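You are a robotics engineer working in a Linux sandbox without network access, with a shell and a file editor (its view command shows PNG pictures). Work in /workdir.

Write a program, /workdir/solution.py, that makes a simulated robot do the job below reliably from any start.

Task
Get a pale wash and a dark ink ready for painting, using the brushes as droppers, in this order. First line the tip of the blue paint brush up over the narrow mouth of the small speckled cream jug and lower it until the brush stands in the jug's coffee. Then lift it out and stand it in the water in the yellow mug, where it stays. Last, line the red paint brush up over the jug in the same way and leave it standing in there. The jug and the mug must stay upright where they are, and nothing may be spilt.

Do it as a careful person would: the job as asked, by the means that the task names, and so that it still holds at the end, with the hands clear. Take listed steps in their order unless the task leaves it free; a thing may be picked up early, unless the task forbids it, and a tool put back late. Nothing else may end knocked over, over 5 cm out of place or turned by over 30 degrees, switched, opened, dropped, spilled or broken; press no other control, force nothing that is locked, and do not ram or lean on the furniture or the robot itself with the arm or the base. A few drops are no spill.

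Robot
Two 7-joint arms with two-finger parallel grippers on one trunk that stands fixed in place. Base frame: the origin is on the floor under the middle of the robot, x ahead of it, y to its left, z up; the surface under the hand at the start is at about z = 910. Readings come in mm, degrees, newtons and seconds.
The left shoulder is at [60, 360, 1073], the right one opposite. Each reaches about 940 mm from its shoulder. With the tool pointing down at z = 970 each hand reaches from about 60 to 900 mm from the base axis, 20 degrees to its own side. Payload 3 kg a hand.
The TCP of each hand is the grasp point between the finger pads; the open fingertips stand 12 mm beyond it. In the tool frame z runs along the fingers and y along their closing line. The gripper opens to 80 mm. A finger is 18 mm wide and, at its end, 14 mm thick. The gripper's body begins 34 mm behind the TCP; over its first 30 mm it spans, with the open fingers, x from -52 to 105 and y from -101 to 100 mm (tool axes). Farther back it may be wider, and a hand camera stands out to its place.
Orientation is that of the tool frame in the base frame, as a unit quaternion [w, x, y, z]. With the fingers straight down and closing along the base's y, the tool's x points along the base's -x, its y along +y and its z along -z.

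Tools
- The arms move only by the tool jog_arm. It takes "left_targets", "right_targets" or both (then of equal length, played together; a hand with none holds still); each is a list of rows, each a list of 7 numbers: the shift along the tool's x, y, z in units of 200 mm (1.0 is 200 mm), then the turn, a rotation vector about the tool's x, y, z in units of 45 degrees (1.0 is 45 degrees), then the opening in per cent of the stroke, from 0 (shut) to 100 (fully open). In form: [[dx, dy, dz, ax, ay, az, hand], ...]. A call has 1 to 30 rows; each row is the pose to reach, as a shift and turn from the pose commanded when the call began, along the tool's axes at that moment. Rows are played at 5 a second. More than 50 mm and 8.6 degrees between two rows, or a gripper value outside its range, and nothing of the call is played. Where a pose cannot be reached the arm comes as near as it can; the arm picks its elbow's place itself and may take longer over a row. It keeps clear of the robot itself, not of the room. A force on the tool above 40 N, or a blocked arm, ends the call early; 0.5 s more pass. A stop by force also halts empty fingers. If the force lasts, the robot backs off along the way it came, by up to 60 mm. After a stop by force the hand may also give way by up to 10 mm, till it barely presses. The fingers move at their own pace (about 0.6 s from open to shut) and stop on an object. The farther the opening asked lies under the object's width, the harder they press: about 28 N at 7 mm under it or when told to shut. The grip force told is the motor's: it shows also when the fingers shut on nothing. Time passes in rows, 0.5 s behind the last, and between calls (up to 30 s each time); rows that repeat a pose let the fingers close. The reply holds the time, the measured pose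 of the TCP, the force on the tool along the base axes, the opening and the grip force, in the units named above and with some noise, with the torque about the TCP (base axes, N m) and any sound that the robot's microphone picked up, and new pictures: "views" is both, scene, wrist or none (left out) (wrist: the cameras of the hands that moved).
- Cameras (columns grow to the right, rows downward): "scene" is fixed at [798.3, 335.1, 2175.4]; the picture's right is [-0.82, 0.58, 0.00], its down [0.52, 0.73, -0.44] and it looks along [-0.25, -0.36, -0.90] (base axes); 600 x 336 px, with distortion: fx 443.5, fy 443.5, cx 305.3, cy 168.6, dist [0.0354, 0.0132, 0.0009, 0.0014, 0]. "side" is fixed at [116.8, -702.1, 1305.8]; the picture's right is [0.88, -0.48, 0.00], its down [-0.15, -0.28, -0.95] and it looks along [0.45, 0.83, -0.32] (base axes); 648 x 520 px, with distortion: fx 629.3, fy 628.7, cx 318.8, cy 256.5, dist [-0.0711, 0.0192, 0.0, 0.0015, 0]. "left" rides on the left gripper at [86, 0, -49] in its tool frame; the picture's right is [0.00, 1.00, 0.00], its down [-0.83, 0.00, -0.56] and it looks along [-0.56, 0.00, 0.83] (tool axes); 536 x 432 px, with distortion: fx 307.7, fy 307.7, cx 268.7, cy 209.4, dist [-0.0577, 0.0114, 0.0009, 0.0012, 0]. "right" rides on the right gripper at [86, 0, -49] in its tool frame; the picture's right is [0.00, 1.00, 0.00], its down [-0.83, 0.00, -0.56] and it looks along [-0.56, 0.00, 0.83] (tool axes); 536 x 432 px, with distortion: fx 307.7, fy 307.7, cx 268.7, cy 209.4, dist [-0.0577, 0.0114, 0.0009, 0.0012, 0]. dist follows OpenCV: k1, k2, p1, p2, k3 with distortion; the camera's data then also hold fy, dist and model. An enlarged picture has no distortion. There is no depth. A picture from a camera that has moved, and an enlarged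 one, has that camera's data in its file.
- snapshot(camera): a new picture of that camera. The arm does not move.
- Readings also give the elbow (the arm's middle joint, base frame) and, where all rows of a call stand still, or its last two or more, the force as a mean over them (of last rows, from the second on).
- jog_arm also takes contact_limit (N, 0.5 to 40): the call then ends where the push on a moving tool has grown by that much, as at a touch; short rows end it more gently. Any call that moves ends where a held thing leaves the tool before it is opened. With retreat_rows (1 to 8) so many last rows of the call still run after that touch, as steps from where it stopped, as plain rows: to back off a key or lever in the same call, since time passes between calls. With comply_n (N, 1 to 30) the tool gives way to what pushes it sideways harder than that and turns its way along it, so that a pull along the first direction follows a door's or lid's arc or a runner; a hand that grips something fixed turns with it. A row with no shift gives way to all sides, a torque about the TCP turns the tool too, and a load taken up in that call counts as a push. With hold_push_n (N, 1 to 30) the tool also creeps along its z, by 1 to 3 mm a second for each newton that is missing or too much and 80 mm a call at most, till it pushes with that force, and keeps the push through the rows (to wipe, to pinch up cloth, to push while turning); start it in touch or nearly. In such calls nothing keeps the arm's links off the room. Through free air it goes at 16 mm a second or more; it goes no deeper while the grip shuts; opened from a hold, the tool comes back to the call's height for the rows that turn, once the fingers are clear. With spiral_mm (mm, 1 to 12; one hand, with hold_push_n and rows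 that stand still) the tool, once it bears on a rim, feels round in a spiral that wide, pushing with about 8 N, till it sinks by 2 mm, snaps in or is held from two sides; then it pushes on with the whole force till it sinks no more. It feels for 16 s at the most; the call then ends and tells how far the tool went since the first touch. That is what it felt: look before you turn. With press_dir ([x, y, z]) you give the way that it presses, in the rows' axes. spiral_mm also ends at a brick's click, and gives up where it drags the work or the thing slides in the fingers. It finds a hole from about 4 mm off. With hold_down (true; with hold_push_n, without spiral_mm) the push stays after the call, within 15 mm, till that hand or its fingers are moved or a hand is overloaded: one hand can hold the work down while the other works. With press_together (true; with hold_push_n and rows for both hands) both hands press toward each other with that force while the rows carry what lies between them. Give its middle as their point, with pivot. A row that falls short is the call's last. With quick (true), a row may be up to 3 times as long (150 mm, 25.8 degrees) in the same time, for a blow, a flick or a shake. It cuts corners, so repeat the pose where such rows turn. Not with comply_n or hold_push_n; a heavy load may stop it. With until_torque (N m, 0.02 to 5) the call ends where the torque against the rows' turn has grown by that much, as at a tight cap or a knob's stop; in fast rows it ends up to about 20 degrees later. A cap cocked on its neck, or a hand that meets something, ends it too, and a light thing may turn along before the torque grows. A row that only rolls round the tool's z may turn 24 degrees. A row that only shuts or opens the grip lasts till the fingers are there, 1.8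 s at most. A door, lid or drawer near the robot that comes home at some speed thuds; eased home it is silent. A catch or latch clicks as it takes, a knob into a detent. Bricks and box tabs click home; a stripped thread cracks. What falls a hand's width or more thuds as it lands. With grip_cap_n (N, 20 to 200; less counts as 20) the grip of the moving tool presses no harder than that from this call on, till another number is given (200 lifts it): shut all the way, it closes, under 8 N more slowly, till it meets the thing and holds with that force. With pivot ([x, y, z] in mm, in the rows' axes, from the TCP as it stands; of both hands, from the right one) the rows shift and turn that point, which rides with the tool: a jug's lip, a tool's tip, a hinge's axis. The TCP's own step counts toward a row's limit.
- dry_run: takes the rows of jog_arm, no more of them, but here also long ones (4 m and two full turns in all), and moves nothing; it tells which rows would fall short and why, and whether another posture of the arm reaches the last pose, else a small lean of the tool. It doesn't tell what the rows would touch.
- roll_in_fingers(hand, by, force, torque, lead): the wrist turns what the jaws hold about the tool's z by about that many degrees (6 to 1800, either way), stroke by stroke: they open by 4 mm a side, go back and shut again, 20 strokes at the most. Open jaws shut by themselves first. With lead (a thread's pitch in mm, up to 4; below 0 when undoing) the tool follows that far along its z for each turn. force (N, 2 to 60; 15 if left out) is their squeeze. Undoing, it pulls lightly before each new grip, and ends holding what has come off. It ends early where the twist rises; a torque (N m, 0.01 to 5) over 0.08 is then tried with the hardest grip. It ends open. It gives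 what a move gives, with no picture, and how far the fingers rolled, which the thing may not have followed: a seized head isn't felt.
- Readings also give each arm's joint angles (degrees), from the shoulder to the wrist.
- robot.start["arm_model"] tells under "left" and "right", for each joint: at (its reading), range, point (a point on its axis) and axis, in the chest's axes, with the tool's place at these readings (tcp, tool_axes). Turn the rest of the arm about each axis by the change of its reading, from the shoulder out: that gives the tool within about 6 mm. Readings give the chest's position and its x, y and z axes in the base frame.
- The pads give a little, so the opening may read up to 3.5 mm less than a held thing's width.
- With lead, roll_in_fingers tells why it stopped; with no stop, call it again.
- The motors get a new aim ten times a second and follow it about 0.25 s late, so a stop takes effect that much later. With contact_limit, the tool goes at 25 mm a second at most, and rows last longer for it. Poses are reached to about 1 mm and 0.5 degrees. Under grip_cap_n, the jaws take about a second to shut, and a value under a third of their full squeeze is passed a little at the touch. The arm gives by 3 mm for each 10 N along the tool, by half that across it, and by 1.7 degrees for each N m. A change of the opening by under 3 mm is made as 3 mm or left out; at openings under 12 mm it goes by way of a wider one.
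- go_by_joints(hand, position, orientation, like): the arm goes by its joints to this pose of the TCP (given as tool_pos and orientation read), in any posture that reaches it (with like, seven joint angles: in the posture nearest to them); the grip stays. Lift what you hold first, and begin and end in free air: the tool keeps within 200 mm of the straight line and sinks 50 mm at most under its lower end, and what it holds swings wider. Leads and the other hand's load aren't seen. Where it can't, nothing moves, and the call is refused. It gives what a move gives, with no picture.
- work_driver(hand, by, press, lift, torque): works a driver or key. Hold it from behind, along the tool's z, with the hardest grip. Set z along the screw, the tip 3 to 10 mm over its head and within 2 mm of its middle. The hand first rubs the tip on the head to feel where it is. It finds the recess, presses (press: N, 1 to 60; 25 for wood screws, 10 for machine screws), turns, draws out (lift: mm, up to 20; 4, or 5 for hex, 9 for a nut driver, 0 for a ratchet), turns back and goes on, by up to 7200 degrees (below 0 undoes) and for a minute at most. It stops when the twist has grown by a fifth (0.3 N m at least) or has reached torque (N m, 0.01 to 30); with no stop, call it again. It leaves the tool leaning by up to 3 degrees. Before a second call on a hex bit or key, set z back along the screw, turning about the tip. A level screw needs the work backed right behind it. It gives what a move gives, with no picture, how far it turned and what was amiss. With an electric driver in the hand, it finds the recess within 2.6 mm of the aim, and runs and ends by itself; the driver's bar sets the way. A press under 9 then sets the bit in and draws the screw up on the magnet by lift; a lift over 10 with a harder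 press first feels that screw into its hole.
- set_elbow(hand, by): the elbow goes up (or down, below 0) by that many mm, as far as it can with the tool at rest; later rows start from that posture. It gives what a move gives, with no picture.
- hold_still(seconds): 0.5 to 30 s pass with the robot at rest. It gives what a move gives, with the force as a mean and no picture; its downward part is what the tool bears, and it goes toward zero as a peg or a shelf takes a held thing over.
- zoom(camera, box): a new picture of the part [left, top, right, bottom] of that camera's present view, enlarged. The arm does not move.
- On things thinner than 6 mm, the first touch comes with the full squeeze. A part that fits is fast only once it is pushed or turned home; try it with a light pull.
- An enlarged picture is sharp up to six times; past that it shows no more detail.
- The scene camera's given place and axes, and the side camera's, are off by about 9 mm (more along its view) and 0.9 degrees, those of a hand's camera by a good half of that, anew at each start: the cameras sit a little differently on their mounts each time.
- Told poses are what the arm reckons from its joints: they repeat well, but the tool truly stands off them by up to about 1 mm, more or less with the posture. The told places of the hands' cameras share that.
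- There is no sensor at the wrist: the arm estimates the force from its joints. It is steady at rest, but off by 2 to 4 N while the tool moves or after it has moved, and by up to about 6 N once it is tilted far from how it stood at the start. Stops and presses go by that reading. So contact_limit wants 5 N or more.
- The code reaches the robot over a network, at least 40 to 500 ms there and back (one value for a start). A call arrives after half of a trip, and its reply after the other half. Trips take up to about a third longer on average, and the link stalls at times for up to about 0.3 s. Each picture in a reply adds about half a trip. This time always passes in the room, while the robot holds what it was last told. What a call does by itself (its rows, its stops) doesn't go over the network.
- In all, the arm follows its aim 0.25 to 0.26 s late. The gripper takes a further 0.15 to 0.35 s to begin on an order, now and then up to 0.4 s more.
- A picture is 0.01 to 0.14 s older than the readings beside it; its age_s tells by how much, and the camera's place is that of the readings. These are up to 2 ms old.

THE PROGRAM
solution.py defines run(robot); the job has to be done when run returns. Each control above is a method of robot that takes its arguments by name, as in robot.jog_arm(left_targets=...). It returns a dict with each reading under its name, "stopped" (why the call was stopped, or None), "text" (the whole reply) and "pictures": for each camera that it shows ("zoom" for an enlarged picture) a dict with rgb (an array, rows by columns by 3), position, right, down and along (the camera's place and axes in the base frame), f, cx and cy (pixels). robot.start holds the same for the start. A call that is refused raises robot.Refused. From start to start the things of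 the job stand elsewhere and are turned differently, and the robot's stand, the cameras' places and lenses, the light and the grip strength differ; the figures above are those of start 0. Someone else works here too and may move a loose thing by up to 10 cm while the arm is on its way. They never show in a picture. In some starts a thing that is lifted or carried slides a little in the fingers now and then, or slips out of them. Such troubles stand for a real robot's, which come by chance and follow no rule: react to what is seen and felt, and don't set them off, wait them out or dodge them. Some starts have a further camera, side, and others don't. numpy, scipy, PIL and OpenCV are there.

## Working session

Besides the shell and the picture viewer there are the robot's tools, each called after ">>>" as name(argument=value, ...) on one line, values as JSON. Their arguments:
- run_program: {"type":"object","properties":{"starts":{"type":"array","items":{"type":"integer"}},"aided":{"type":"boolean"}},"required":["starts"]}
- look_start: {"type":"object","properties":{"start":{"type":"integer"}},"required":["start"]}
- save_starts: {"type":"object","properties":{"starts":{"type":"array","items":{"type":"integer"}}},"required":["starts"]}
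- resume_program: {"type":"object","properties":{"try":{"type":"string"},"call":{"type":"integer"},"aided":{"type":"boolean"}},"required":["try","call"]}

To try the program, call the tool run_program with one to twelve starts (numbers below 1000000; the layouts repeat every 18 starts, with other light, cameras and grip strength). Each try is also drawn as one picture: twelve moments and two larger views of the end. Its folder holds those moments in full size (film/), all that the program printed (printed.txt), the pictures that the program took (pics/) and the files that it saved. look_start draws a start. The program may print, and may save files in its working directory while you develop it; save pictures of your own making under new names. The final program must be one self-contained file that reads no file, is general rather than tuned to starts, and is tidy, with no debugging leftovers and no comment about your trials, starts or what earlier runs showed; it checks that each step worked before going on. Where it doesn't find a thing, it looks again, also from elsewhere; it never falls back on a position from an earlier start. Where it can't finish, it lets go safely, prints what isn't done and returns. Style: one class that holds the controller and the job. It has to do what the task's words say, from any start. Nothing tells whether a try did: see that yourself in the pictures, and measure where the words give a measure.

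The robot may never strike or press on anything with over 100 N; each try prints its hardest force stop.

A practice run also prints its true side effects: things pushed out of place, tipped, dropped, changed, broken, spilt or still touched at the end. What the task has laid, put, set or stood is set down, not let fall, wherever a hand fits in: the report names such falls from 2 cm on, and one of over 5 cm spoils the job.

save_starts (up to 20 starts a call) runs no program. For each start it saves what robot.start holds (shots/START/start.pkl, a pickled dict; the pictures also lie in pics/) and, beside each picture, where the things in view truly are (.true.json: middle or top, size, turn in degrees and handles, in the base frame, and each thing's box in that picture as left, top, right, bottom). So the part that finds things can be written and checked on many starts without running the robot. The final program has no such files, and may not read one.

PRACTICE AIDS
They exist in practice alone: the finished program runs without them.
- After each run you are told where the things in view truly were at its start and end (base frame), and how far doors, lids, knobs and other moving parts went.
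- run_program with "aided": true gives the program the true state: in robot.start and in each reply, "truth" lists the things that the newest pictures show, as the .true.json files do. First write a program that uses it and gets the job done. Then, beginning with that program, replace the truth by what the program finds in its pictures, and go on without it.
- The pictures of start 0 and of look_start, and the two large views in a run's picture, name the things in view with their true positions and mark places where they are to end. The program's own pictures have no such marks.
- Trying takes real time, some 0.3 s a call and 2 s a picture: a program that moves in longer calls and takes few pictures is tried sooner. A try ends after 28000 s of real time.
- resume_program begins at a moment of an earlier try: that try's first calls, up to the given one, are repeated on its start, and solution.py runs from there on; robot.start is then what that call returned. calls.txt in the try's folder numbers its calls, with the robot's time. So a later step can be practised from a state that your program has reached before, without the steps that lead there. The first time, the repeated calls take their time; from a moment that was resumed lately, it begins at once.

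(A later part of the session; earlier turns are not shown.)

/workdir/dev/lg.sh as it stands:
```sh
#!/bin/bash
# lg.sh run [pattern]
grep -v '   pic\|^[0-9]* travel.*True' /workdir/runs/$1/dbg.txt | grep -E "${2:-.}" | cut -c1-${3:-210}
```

>>> run_program(starts=[52,53,54,55,56,57,58,59,60,61,62,63])

```text
start 52: the program ran to its end; ended at 243 s after 135 calls; force stops 0; side effects: none; picture: runs/016_start52/film.png
truly, at the start (base frame, mm): paint brush middle [597.0, -202.0, 913.0], turned -159.0 degrees; small coffee jug middle [505.0, -96.0, 950.0], turned -55.0 degrees; mug middle [680.0, 0.0, 957.0], turned 33.0 degrees; paint brush middle [650.0, -299.0, 913.0], turned -17.0 degrees; kettle lid middle [886.0, 94.0, 1125.0], turned to -0.0 degrees (shut 0.0, open 82.0)
truly, at the end (base frame, mm): paint brush middle [683.0, -22.0, 992.0], turned -29.0 degrees; small coffee jug middle [505.0, -96.0, 950.0], turned -55.0 degrees; mug middle [680.0, 0.0, 957.0], turned 34.0 degrees; paint brush middle [519.0, -89.0, 998.0], turned -16.0 degrees; kettle lid middle [886.0, 94.0, 1125.0], turned to -0.0 degrees (shut 0.0, open 82.0)
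truly, parts that move: kettle lid turns from 0 (shut) to 82 (open) degrees: -0 at the start, -0 to -0 on the way, -0 at the end; desk fan vanes turns from 0 (shut) to 180 (open) degrees: 0 at the start, 0 to 0 on the way, 0 at the end; kettle switch turns from 0 (shut) to 14 (open) degrees: 0 at the start, 0 to 0 on the way, 0 at the end; top sink unit drawer slides from 0 (shut) to 475 (open) mm: 0 at the start, 0 to 0 on the way, 0 at the end; second sink unit drawer slides from 0 (shut) to 475 (open) mm: 0 at the start, 0 to 0 on the way, 0 at the end; tap spout turns from 0 (shut) to 60 (open) degrees: 0 at the start, 0 to 0 on the way, 0 at the end
The blue brush stands in the jug.
The blue brush stands in the mug.
The red brush stands in the jug.

start 53: the program ran to its end; ended at 299 s after 169 calls; force stops 0; side effects: none; picture: runs/016_start53/film.png
truly, at the start (base frame, mm): paint brush middle [588.0, -170.0, 913.0], turned -121.0 degrees; small coffee jug middle [751.0, -51.0, 950.0], turned -178.0 degrees; mug middle [555.0, 191.0, 957.0], turned 37.0 degrees; paint brush middle [841.0, -251.0, 913.0], turned 0.0 degrees
truly, at the end (base frame, mm): paint brush middle [559.0, 168.0, 992.0], turned -32.0 degrees; small coffee jug middle [752.0, -52.0, 950.0], turned -178.0 degrees; mug middle [555.0, 191.0, 957.0], turned 37.0 degrees; paint brush middle [766.0, -28.0, 998.0], turned 91.0 degrees; kettle lid middle [936.0, 144.0, 1125.0], turned to -0.0 degrees (shut 0.0, open 82.0)
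truly, parts that move: kettle lid turns from 0 (shut) to 82 (open) degrees: -0 at the start, -0 to -0 on the way, -0 at the end; kettle switch turns from 0 (shut) to 14 (open) degrees: 0 at the start, 0 to 0 on the way, 0 at the end; top sink unit drawer slides from 0 (shut) to 475 (open) mm: 0 at the start, 0 to 0 on the way, 0 at the end; second sink unit drawer slides from 0 (shut) to 475 (open) mm: 0 at the start, 0 to 0 on the way, 0 at the end; tap spout turns from 0 (shut) to 60 (open) degrees: 0 at the start, 0 to 0 on the way, 0 at the end; desk fan vanes turns from 0 (shut) to 180 (open) degrees: 0 at the start, 0 to 0 on the way, 0 at the end; tap lever turns from 0 (shut) to 40 (open) degrees: 0 at the start, 0 to 0 on the way, 0 at the end
The blue brush or a vessel is not where it was.
The blue brush stands in the jug.
The blue brush stands in the mug.
The red brush stands in the jug.

start 54: the program ran to its end; ended at 269 s after 162 calls; force stops 0; side effects: none; picture: runs/016_start54/film.png
truly, at the start (base frame, mm): paint brush middle [700.0, -73.0, 913.0], turned -151.0 degrees; small coffee jug middle [529.0, -46.0, 950.0], turned -174.0 degrees; mug middle [542.0, 134.0, 957.0], turned 8.0 degrees; paint brush middle [521.0, -255.0, 913.0], turned -165.0 degrees; kettle lid middle [886.0, 144.0, 1125.0], turned to -0.0 degrees (shut 0.0, open 82.0)
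truly, at the end (base frame, mm): paint brush middle [505.0, 143.0, 992.0], turned 149.0 degrees; small coffee jug middle [529.0, -46.0, 950.0], turned -174.0 degrees; mug middle [542.0, 134.0, 957.0], turned 8.0 degrees; paint brush middle [528.0, -61.0, 998.0], turned -136.0 degrees; kettle lid middle [886.0, 144.0, 1125.0], turned to -0.0 degrees (shut 0.0, open 82.0); tap spout middle [920.0, -536.0, 1182.0], turned to 0.0 degrees (shut 0.0, open 60.0)
truly, parts that move: kettle lid turns from 0 (shut) to 82 (open) degrees: -0 at the start, -0 to -0 on the way, -0 at the end; tap spout turns from 0 (shut) to 60 (open) degrees: 0 at the start, 0 to 0 on the way, 0 at the end; kettle switch turns from 0 (shut) to 14 (open) degrees: 0 at the start, 0 to 0 on the way, 0 at the end; top sink unit drawer slides from 0 (shut) to 475 (open) mm: 0 at the start, 0 to 0 on the way, 0 at the end; second sink unit drawer slides from 0 (shut) to 475 (open) mm: 0 at the start, 0 to 0 on the way, 0 at the end; desk fan vanes turns from 0 (shut) to 180 (open) degrees: 0 at the start, 0 to 0 on the way, 0 at the end
The blue brush or a vessel is not where it was.
The blue brush stands in the jug.
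The blue brush stands in the mug.
The red brush stands in the jug.

start 55: the program ran to its end; ended at 315 s after 183 calls; force stops 0; side effects: none; picture: runs/016_start55/film.png
truly, at the start (base frame, mm): paint brush middle [506.0, -35.0, 913.0], turned -89.0 degrees; small coffee jug middle [645.0, 91.0, 950.0], turned -160.0 degrees; mug middle [652.0, 238.0, 957.0], turned -174.0 degrees; paint brush middle [845.0, 37.0, 913.0], turned 17.0 degrees; kettle lid middle [886.0, 194.0, 1125.0], turned to -0.0 degrees (shut 0.0, open 82.0); lid middle [930.0, -60.0, 999.0], turned -100.0 degrees; tap spout middle [920.0, -486.0, 1182.0], turned to 0.0 degrees (shut 0.0, open 60.0); kettle switch middle [812.0, 112.0, 948.0], turned to 0.0 degrees (shut 0.0, open 14.0)
truly, at the end (base frame, mm): paint brush middle [673.0, 262.0, 992.0], turned 87.0 degrees; small coffee jug middle [645.0, 91.0, 950.0], turned -160.0 degrees; mug middle [652.0, 238.0, 957.0], turned -174.0 degrees; paint brush middle [659.0, 118.0, 998.0], turned 87.0 degrees; kettle lid middle [886.0, 194.0, 1125.0], turned to -0.0 degrees (shut 0.0, open 82.0); tap spout middle [920.0, -486.0, 1182.0], turned to 0.0 degrees (shut 0.0, open 60.0)
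truly, parts that move: kettle lid turns from 0 (shut) to 82 (open) degrees: -0 at the start, -0 to -0 on the way, -0 at the end; tap spout turns from 0 (shut) to 60 (open) degrees: 0 at the start, 0 to 0 on the way, 0 at the end; kettle switch turns from 0 (shut) to 14 (open) degrees: 0 at the start, 0 to 0 on the way, 0 at the end; top sink unit drawer slides from 0 (shut) to 475 (open) mm: 0 at the start, 0 to 0 on the way, 0 at the end; second sink unit drawer slides from 0 (shut) to 475 (open) mm: 0 at the start, 0 to 0 on the way, 0 at the end; desk fan vanes turns from 0 (shut) to 180 (open) degrees: 0 at the start, 0 to 0 on the way, 0 at the end
The blue brush stands in the jug.
The blue brush stands in the mug.
Laying the red brush down to take it anew.
The red brush stands in the jug.

start 56: the program ran to its end; ended at 375 s after 194 calls; force stops 0; side effects: none; picture: runs/016_start56/film.png
truly, at the start (base frame, mm): paint brush middle [797.0, -35.0, 913.0], turned 93.0 degrees; small coffee jug middle [689.0, -19.0, 950.0], turned -94.0 degrees; mug middle [680.0, 180.0, 957.0], turned -52.0 degrees; paint brush middle [658.0, -232.0, 914.0], turned -129.0 degrees
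truly, at the end (base frame, mm): paint brush middle [670.0, 224.0, 1003.0], turned 92.0 degrees; small coffee jug middle [689.0, -19.0, 950.0], turned -94.0 degrees; mug middle [680.0, 180.0, 957.0], turned -52.0 degrees; paint brush middle [692.0, 23.0, 996.0], turned 96.0 degrees; kettle lid middle [936.0, 144.0, 1125.0], turned to -0.0 degrees (shut 0.0, open 82.0)
truly, parts that move: kettle lid turns from 0 (shut) to 82 (open) degrees: -0 at the start, -0 to -0 on the way, -0 at the end; kettle switch turns from 0 (shut) to 14 (open) degrees: 0 at the start, 0 to 0 on the way, 0 at the end; tap spout turns from 0 (shut) to 60 (open) degrees: 0 at the start, 0 to 0 on the way, 0 at the end; top sink unit drawer slides from 0 (shut) to 475 (open) mm: 0 at the start, 0 to 0 on the way, 0 at the end; second sink unit drawer slides from 0 (shut) to 475 (open) mm: 0 at the start, 0 to 0 on the way, 0 at the end; desk fan vanes turns from 0 (shut) to 180 (open) degrees: 0 at the start, 0 to 0 on the way, 0 at the end
Laying the blue brush down to take it anew.
The blue brush stands in the jug.
The blue brush stands in the mug.
The red brush could not be lined up with the jug.
The red brush stands in the jug.

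start 57: the program ran to its end; ended at 295 s after 147 calls; force stops 0; side effects: none; picture: runs/016_start57/film.png
truly, at the start (base frame, mm): paint brush middle [560.0, -99.0, 913.0], turned 164.0 degrees; small coffee jug middle [564.0, 74.0, 950.0], turned 33.0 degrees; mug middle [616.0, 228.0, 957.0], turned 59.0 degrees; paint brush middle [725.0, -225.0, 914.0], turned -53.0 degrees
truly, at the end (base frame, mm): paint brush middle [600.0, 234.0, 991.0], turned 111.0 degrees; small coffee jug middle [564.0, 74.0, 950.0], turned 33.0 degrees; mug middle [616.0, 228.0, 957.0], turned 59.0 degrees; paint brush middle [537.0, 83.0, 998.0], turned 135.0 degrees; kettle lid middle [886.0, 144.0, 1125.0], turned to -0.0 degrees (shut 0.0, open 82.0); tap spout middle [920.0, -536.0, 1182.0], turned to 0.0 degrees (shut 0.0, open 60.0)
truly, parts that move: tap spout turns from 0 (shut) to 60 (open) degrees: 0 at the start, 0 to 0 on the way, 0 at the end; kettle lid turns from 0 (shut) to 82 (open) degrees: -0 at the start, -0 to -0 on the way, -0 at the end; kettle switch turns from 0 (shut) to 14 (open) degrees: 0 at the start, 0 to 0 on the way, 0 at the end; top sink unit drawer slides from 0 (shut) to 475 (open) mm: 0 at the start, 0 to 0 on the way, 0 at the end; second sink unit drawer slides from 0 (shut) to 475 (open) mm: 0 at the start, 0 to 0 on the way, 0 at the end; desk fan vanes turns from 0 (shut) to 180 (open) degrees: 0 at the start, 0 to 0 on the way, 0 at the end; tap lever turns from 0 (shut) to 40 (open) degrees: 0 at the start, 0 to 0 on the way, 0 at the end
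The blue brush stands in the jug.
The blue brush stands in the mug.
The red brush stands in the jug.

start 58: the program ran to its end; ended at 331 s after 164 calls; force stops 0; side effects: none; picture: runs/016_start58/film.png
truly, at the start (base frame, mm): paint brush middle [640.0, 17.0, 913.0], turned 146.0 degrees; small coffee jug middle [482.0, 53.0, 950.0], turned -96.0 degrees; mug middle [683.0, 168.0, 957.0], turned -49.0 degrees; paint brush middle [596.0, -141.0, 913.0], turned -27.0 degrees; kettle lid middle [886.0, 144.0, 1125.0], turned to -0.0 degrees (shut 0.0, open 82.0); desk fan vanes middle [853.0, 542.0, 1015.0], turned to 0.0 degrees (shut 0.0, open 180.0)
truly, at the end (base frame, mm): paint brush middle [665.0, 203.0, 991.0], turned 106.0 degrees; small coffee jug middle [482.0, 53.0, 950.0], turned -96.0 degrees; mug middle [683.0, 168.0, 957.0], turned -49.0 degrees; paint brush middle [469.0, 85.0, 998.0], turned 132.0 degrees; kettle lid middle [886.0, 144.0, 1125.0], turned to -0.0 degrees (shut 0.0, open 82.0); tap spout middle [920.0, -536.0, 1182.0], turned to 0.0 degrees (shut 0.0, open 60.0)
truly, parts that move: kettle lid turns from 0 (shut) to 82 (open) degrees: -0 at the start, -0 to -0 on the way, -0 at the end; desk fan vanes turns from 0 (shut) to 180 (open) degrees: 0 at the start, 0 to 0 on the way, 0 at the end; tap spout turns from 0 (shut) to 60 (open) degrees: 0 at the start, 0 to 0 on the way, 0 at the end; kettle switch turns from 0 (shut) to 14 (open) degrees: 0 at the start, 0 to 0 on the way, 0 at the end; top sink unit drawer slides from 0 (shut) to 475 (open) mm: 0 at the start, 0 to 0 on the way, 0 at the end; second sink unit drawer slides from 0 (shut) to 475 (open) mm: 0 at the start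, 0 to 0 on the way, 0 at the end; third sink unit drawer slides from 0 (shut) to 475 (open) mm: 0 at the start, 0 to 0 on the way, 0 at the end
The blue brush stands in the jug.
The blue brush stands in the mug.
The red brush or a vessel is not where it was.
The red brush stands in the jug.

start 59: the program ran to its end; ended at 361 s after 195 calls; force stops 0; side effects: none; picture: runs/016_start59/film.png
truly, at the start (base frame, mm): paint brush middle [810.0, -153.0, 913.0], turned -60.0 degrees; small coffee jug middle [517.0, -47.0, 950.0], turned 125.0 degrees; mug middle [548.0, 202.0, 957.0], turned -110.0 degrees; paint brush middle [688.0, -171.0, 913.0], turned -64.0 degrees; kettle lid middle [886.0, 94.0, 1125.0], turned to -0.0 degrees (shut 0.0, open 82.0); kettle switch middle [812.0, 12.0, 948.0], turned to 0.0 degrees (shut 0.0, open 14.0); kettle middle [895.0, 67.0, 1024.0], turned -70.0 degrees
truly, at the end (base frame, mm): paint brush middle [532.0, 223.0, 992.0], turned 180.0 degrees; small coffee jug middle [516.0, -47.0, 950.0], turned 126.0 degrees; mug middle [548.0, 202.0, 957.0], turned -110.0 degrees; paint brush middle [506.0, -47.0, 998.0], turned 152.0 degrees; kettle lid middle [886.0, 94.0, 1125.0], turned to -0.0 degrees (shut 0.0, open 82.0)
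truly, parts that move: kettle lid turns from 0 (shut) to 82 (open) degrees: -0 at the start, -0 to -0 on the way, -0 at the end; kettle switch turns from 0 (shut) to 14 (open) degrees: 0 at the start, 0 to 0 on the way, 0 at the end; top sink unit drawer slides from 0 (shut) to 475 (open) mm: 0 at the start, 0 to 0 on the way, 0 at the end; second sink unit drawer slides from 0 (shut) to 475 (open) mm: 0 at the start, 0 to 0 on the way, 0 at the end; third sink unit drawer slides from 0 (shut) to 475 (open) mm: 0 at the start, 0 to 0 on the way, 0 at the end; desk fan vanes turns from 0 (shut) to 180 (open) degrees: 0 at the start, 0 to 0 on the way, 0 at the end
Laying the blue brush down to take it anew.
The blue brush stands in the jug.
The blue brush stands in the mug.
The red brush or a vessel is not where it was.
The red brush stands in the jug.

start 60: the program ran to its end; ended at 308 s after 166 calls; force stops 0; side effects: none; picture: runs/016_start60/film.png
truly, at the start (base frame, mm): paint brush middle [520.0, 187.0, 913.0], turned 103.0 degrees; small coffee jug middle [619.0, 22.0, 950.0], turned 172.0 degrees; mug middle [681.0, 128.0, 957.0], turned 5.0 degrees; paint brush middle [565.0, -263.0, 913.0], turned 166.0 degrees
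truly, at the end (base frame, mm): paint brush middle [676.0, 145.0, 992.0], turned 49.0 degrees; small coffee jug middle [618.0, 22.0, 950.0], turned 172.0 degrees; mug middle [681.0, 128.0, 957.0], turned 5.0 degrees; paint brush middle [621.0, 39.0, 998.0], turned 123.0 degrees; kettle lid middle [886.0, 144.0, 1125.0], turned to -0.0 degrees (shut 0.0, open 82.0); tap spout middle [920.0, -536.0, 1182.0], turned to 0.0 degrees (shut 0.0, open 60.0)
truly, parts that move: tap spout turns from 0 (shut) to 60 (open) degrees: 0 at the start, 0 to 0 on the way, 0 at the end; kettle lid turns from 0 (shut) to 82 (open) degrees: -0 at the start, -0 to -0 on the way, -0 at the end; kettle switch turns from 0 (shut) to 14 (open) degrees: 0 at the start, 0 to 0 on the way, 0 at the end; top sink unit drawer slides from 0 (shut) to 475 (open) mm: 0 at the start, 0 to 0 on the way, 0 at the end; desk fan vanes turns from 0 (shut) to 180 (open) degrees: 0 at the start, 0 to 0 on the way, 0 at the end
The blue brush stands in the jug.
The blue brush stands in the mug.
The red brush or a vessel is not where it was.
The red brush stands in the jug.

start 61: the program ran to its end; ended at 247 s after 143 calls; force stops 0; side effects: none; picture: runs/016_start61/film.png
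truly, at the start (base frame, mm): paint brush middle [668.0, 83.0, 913.0], turned 95.0 degrees; small coffee jug middle [555.0, -63.0, 950.0], turned -106.0 degrees; mug middle [682.0, 241.0, 957.0], turned 0.0 degrees; paint brush middle [738.0, -114.0, 913.0], turned -141.0 degrees; kettle lid middle [886.0, 144.0, 1125.0], turned to -0.0 degrees (shut 0.0, open 82.0)
truly, at the end (base frame, mm): paint brush middle [667.0, 263.0, 992.0], turned 87.0 degrees; small coffee jug middle [555.0, -63.0, 950.0], turned -105.0 degrees; mug middle [682.0, 241.0, 957.0], turned 0.0 degrees; paint brush middle [544.0, -31.0, 1006.0], turned 135.0 degrees; kettle lid middle [886.0, 144.0, 1125.0], turned to -0.0 degrees (shut 0.0, open 82.0); tap spout middle [920.0, -535.0, 1182.0], turned to 0.0 degrees (shut 0.0, open 60.0)
truly, parts that move: kettle lid turns from 0 (shut) to 82 (open) degrees: -0 at the start, -0 to -0 on the way, -0 at the end; tap spout turns from 0 (shut) to 60 (open) degrees: 0 at the start, 0 to 0 on the way, 0 at the end; kettle switch turns from 0 (shut) to 14 (open) degrees: 0 at the start, 0 to 0 on the way, 0 at the end; top sink unit drawer slides from 0 (shut) to 475 (open) mm: 0 at the start, 0 to 0 on the way, 0 at the end; second sink unit drawer slides from 0 (shut) to 475 (open) mm: 0 at the start, 0 to 0 on the way, 0 at the end; third sink unit drawer slides from 0 (shut) to 475 (open) mm: 0 at the start, 0 to 0 on the way, 0 at the end; desk fan vanes turns from 0 (shut) to 180 (open) degrees: 0 at the start, 0 to 0 on the way, 0 at the end; desk fan speed dial turns from 0 (shut) to 120 (open) degrees: 0 at the start, 0 to 0 on the way, 0 at the end
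The blue brush stands in the jug.
The blue brush stands in the mug.
The red brush stands in the jug.

start 62: the program ran to its end; ended at 266 s after 155 calls; force stops 0; side effects: none; picture: runs/016_start62/film.png
truly, at the start (base frame, mm): paint brush middle [699.0, -202.0, 913.0], turned -129.0 degrees; small coffee jug middle [750.0, -11.0, 950.0], turned -99.0 degrees; mug middle [708.0, 242.0, 957.0], turned -77.0 degrees; paint brush middle [860.0, -171.0, 913.0], turned -105.0 degrees; kettle lid middle [936.0, 144.0, 1125.0], turned to -0.0 degrees (shut 0.0, open 82.0)
truly, at the end (base frame, mm): paint brush middle [710.0, 291.0, 1005.0], turned 73.0 degrees; small coffee jug middle [749.0, -11.0, 950.0], turned -100.0 degrees; mug middle [708.0, 242.0, 957.0], turned -77.0 degrees; paint brush middle [755.0, 30.0, 997.0], turned 95.0 degrees; kettle lid middle [936.0, 144.0, 1125.0], turned to -0.0 degrees (shut 0.0, open 82.0)
truly, parts that move: kettle lid turns from 0 (shut) to 82 (open) degrees: -0 at the start, -0 to -0 on the way, -0 at the end; kettle switch turns from 0 (shut) to 14 (open) degrees: 0 at the start, 0 to 0 on the way, 0 at the end; top sink unit drawer slides from 0 (shut) to 475 (open) mm: 0 at the start, 0 to 0 on the way, 0 at the end; tap spout turns from 0 (shut) to 60 (open) degrees: 0 at the start, 0 to 0 on the way, 0 at the end; second sink unit drawer slides from 0 (shut) to 475 (open) mm: 0 at the start, 0 to 0 on the way, 0 at the end; desk fan vanes turns from 0 (shut) to 180 (open) degrees: 0 at the start, 0 to 0 on the way, 0 at the end
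The blue brush stands in the jug.
The blue brush stands in the mug.
The red brush stands in the jug.

start 63: the program ran to its end; ended at 342 s after 174 calls; force stops 0; side effects: none; picture: runs/016_start63/film.png
truly, at the start (base frame, mm): paint brush middle [695.0, 152.0, 913.0], turned 69.0 degrees; small coffee jug middle [488.0, -8.0, 950.0], turned 38.0 degrees; mug middle [575.0, 257.0, 957.0], turned -13.0 degrees; paint brush middle [695.0, -79.0, 913.0], turned -115.0 degrees
truly, at the end (base frame, mm): paint brush middle [541.0, 275.0, 992.0], turned 146.0 degrees; small coffee jug middle [487.0, -8.0, 950.0], turned 37.0 degrees; mug middle [575.0, 257.0, 957.0], turned -13.0 degrees; paint brush middle [457.0, -4.0, 998.0], turned 150.0 degrees; kettle lid middle [886.0, 144.0, 1125.0], turned to -0.0 degrees (shut 0.0, open 82.0); tap spout middle [920.0, -536.0, 1182.0], turned to 0.0 degrees (shut 0.0, open 60.0)
truly, parts that move: tap spout turns from 0 (shut) to 60 (open) degrees: 0 at the start, 0 to 0 on the way, 0 at the end; kettle lid turns from 0 (shut) to 82 (open) degrees: -0 at the start, -0 to -0 on the way, -0 at the end; kettle switch turns from 0 (shut) to 14 (open) degrees: 0 at the start, 0 to 0 on the way, 0 at the end; top sink unit drawer slides from 0 (shut) to 475 (open) mm: 0 at the start, 0 to 0 on the way, 0 at the end; second sink unit drawer slides from 0 (shut) to 475 (open) mm: 0 at the start, 0 to 0 on the way, 0 at the end; desk fan vanes turns from 0 (shut) to 180 (open) degrees: 0 at the start, 0 to 0 on the way, 0 at the end
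Laying the blue brush down to take it anew.
The blue brush stands in the jug.
The blue brush stands in the mug.
The red brush stands in the jug.
```

```bash
cd /workdir/dev; cat > ends.py <<'E'
import sys,glob,cv2,numpy as np,json,os
ims=[]
for d in sorted(glob.glob(f'/workdir/runs/{sys.argv[1]}')):
    fs=sorted(glob.glob(d+'/pics/*_left.png'))
    im=cv2.imread(fs[-2]);cv2.putText(im,os.path.basename(d),(5,25),0,.9,(0,255,255),2);ims.append(im)
while len(ims)%4: ims.append(0*ims[0])
cv2.imwrite('/tmp/a.png',cv2.resize(np.vstack([np.hstack(ims[i:i+4]) for i in range(0,len(ims),4)]),None,fx=.75,fy=.75,interpolation=cv2.INTER_AREA))
E
ls ../runs/016_start56/pics | tail -8; python ends.py '016_*'; ./lg.sh 016_start56 . 220 | grep -B12 -A8 'could not be'
```

```text
221_left.json
221_left.png
225_right.json
225_right.png
227_right.json
227_right.png
229_right.json
229_right.png
260 vessels_in_place([2] None) -> True jug:{centre=[690.  -5. 910.] mapped=True} mug:{centre=[671. 191. 910.] mapped=True}
260 still_lies([2] red) -> True 
263 slide(right [1] 10) -> True at [ 646.6 -246.2  925.7] err [0.  0.  0.3] F [1.6, -0.9, -0.7] 
264 slide(right [1]) -> True at [ 646.5 -246.2  925.7] err [0.1 0.  0.3] F [1.6, -0.9, -0.6] 
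266 grip(right 0) -> 4.80 
269 slide(right [2]) -> True at [ 646.7 -246.3 1051.5] err [-0.1  0.1 -0.5] F [0.5, -0.7, -0.7] 
270 take(red jug) -> True 
282 watch(left jug [..]) -> True [ 545.9   22.7 1144.6]
283 slide(right [1]) -> True at [ 692.9  -17.1 1147.8] err [0.3 0.1 0.2] F [1.9, -3.6, -1.7] 
284 vessels_in_place([1] jug) -> True jug:{centre=[690.   -5.5 910. ] mapped=True} mug:{centre=[671. 191. 910.] mapped=True}
284 find_held({side=left}) -> True {side=right tip=[-86.1  -0.   76.1] axis=[ 79.3  -0.  -60.9]} tip [ 682.    23.5 1041. ] mid [ 689.4   -3.4 1129.2]
284 line_up(jug [-0.3  1.   0. ] 0) -> False 
## The red brush could not be lined up with the jug.
286 slide(right [1]) -> True at [ 693.1  -17.  1163.7] err [ 0.  -0.1 -0.8] F [0.6, -1.8, -1.9] 
286 lower(jug {facing=[-0.3  1.   0. ] side=right total=2.15 q=[ 5. 30. 11. 81. 66. 81. 71.]}) -> False 
286 stand(jug) -> False 
307 find_standing([5] blue jug) -> None 
307 find_standing([5] blue mug) -> {tip=[669.8 184.9 916. ] vessel=mug axis=[-0.6 38.9 92.1]} 
307 survey() -> None jug:{centre=[689.  -4. 910.] mapped=True} mug:{centre=[671. 191. 910.] mapped=True} blue:{tip=[669.8 184.9 916. ] vessel=mug axis=[-0.6 38.9 92.1]} left:[ 0.2  5.4  9.9 -0.7  0.3  0. ] right:[ 4.2  2
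316 watch(left jug [..]) -> True [ 483.3   23.2 1177.7]
317 slide(right [1]) -> True at [ 691.   -11.9 1153.4] err [ 0.   0.3 -0.8] F [0.8, -1.0, -0.8] 
```

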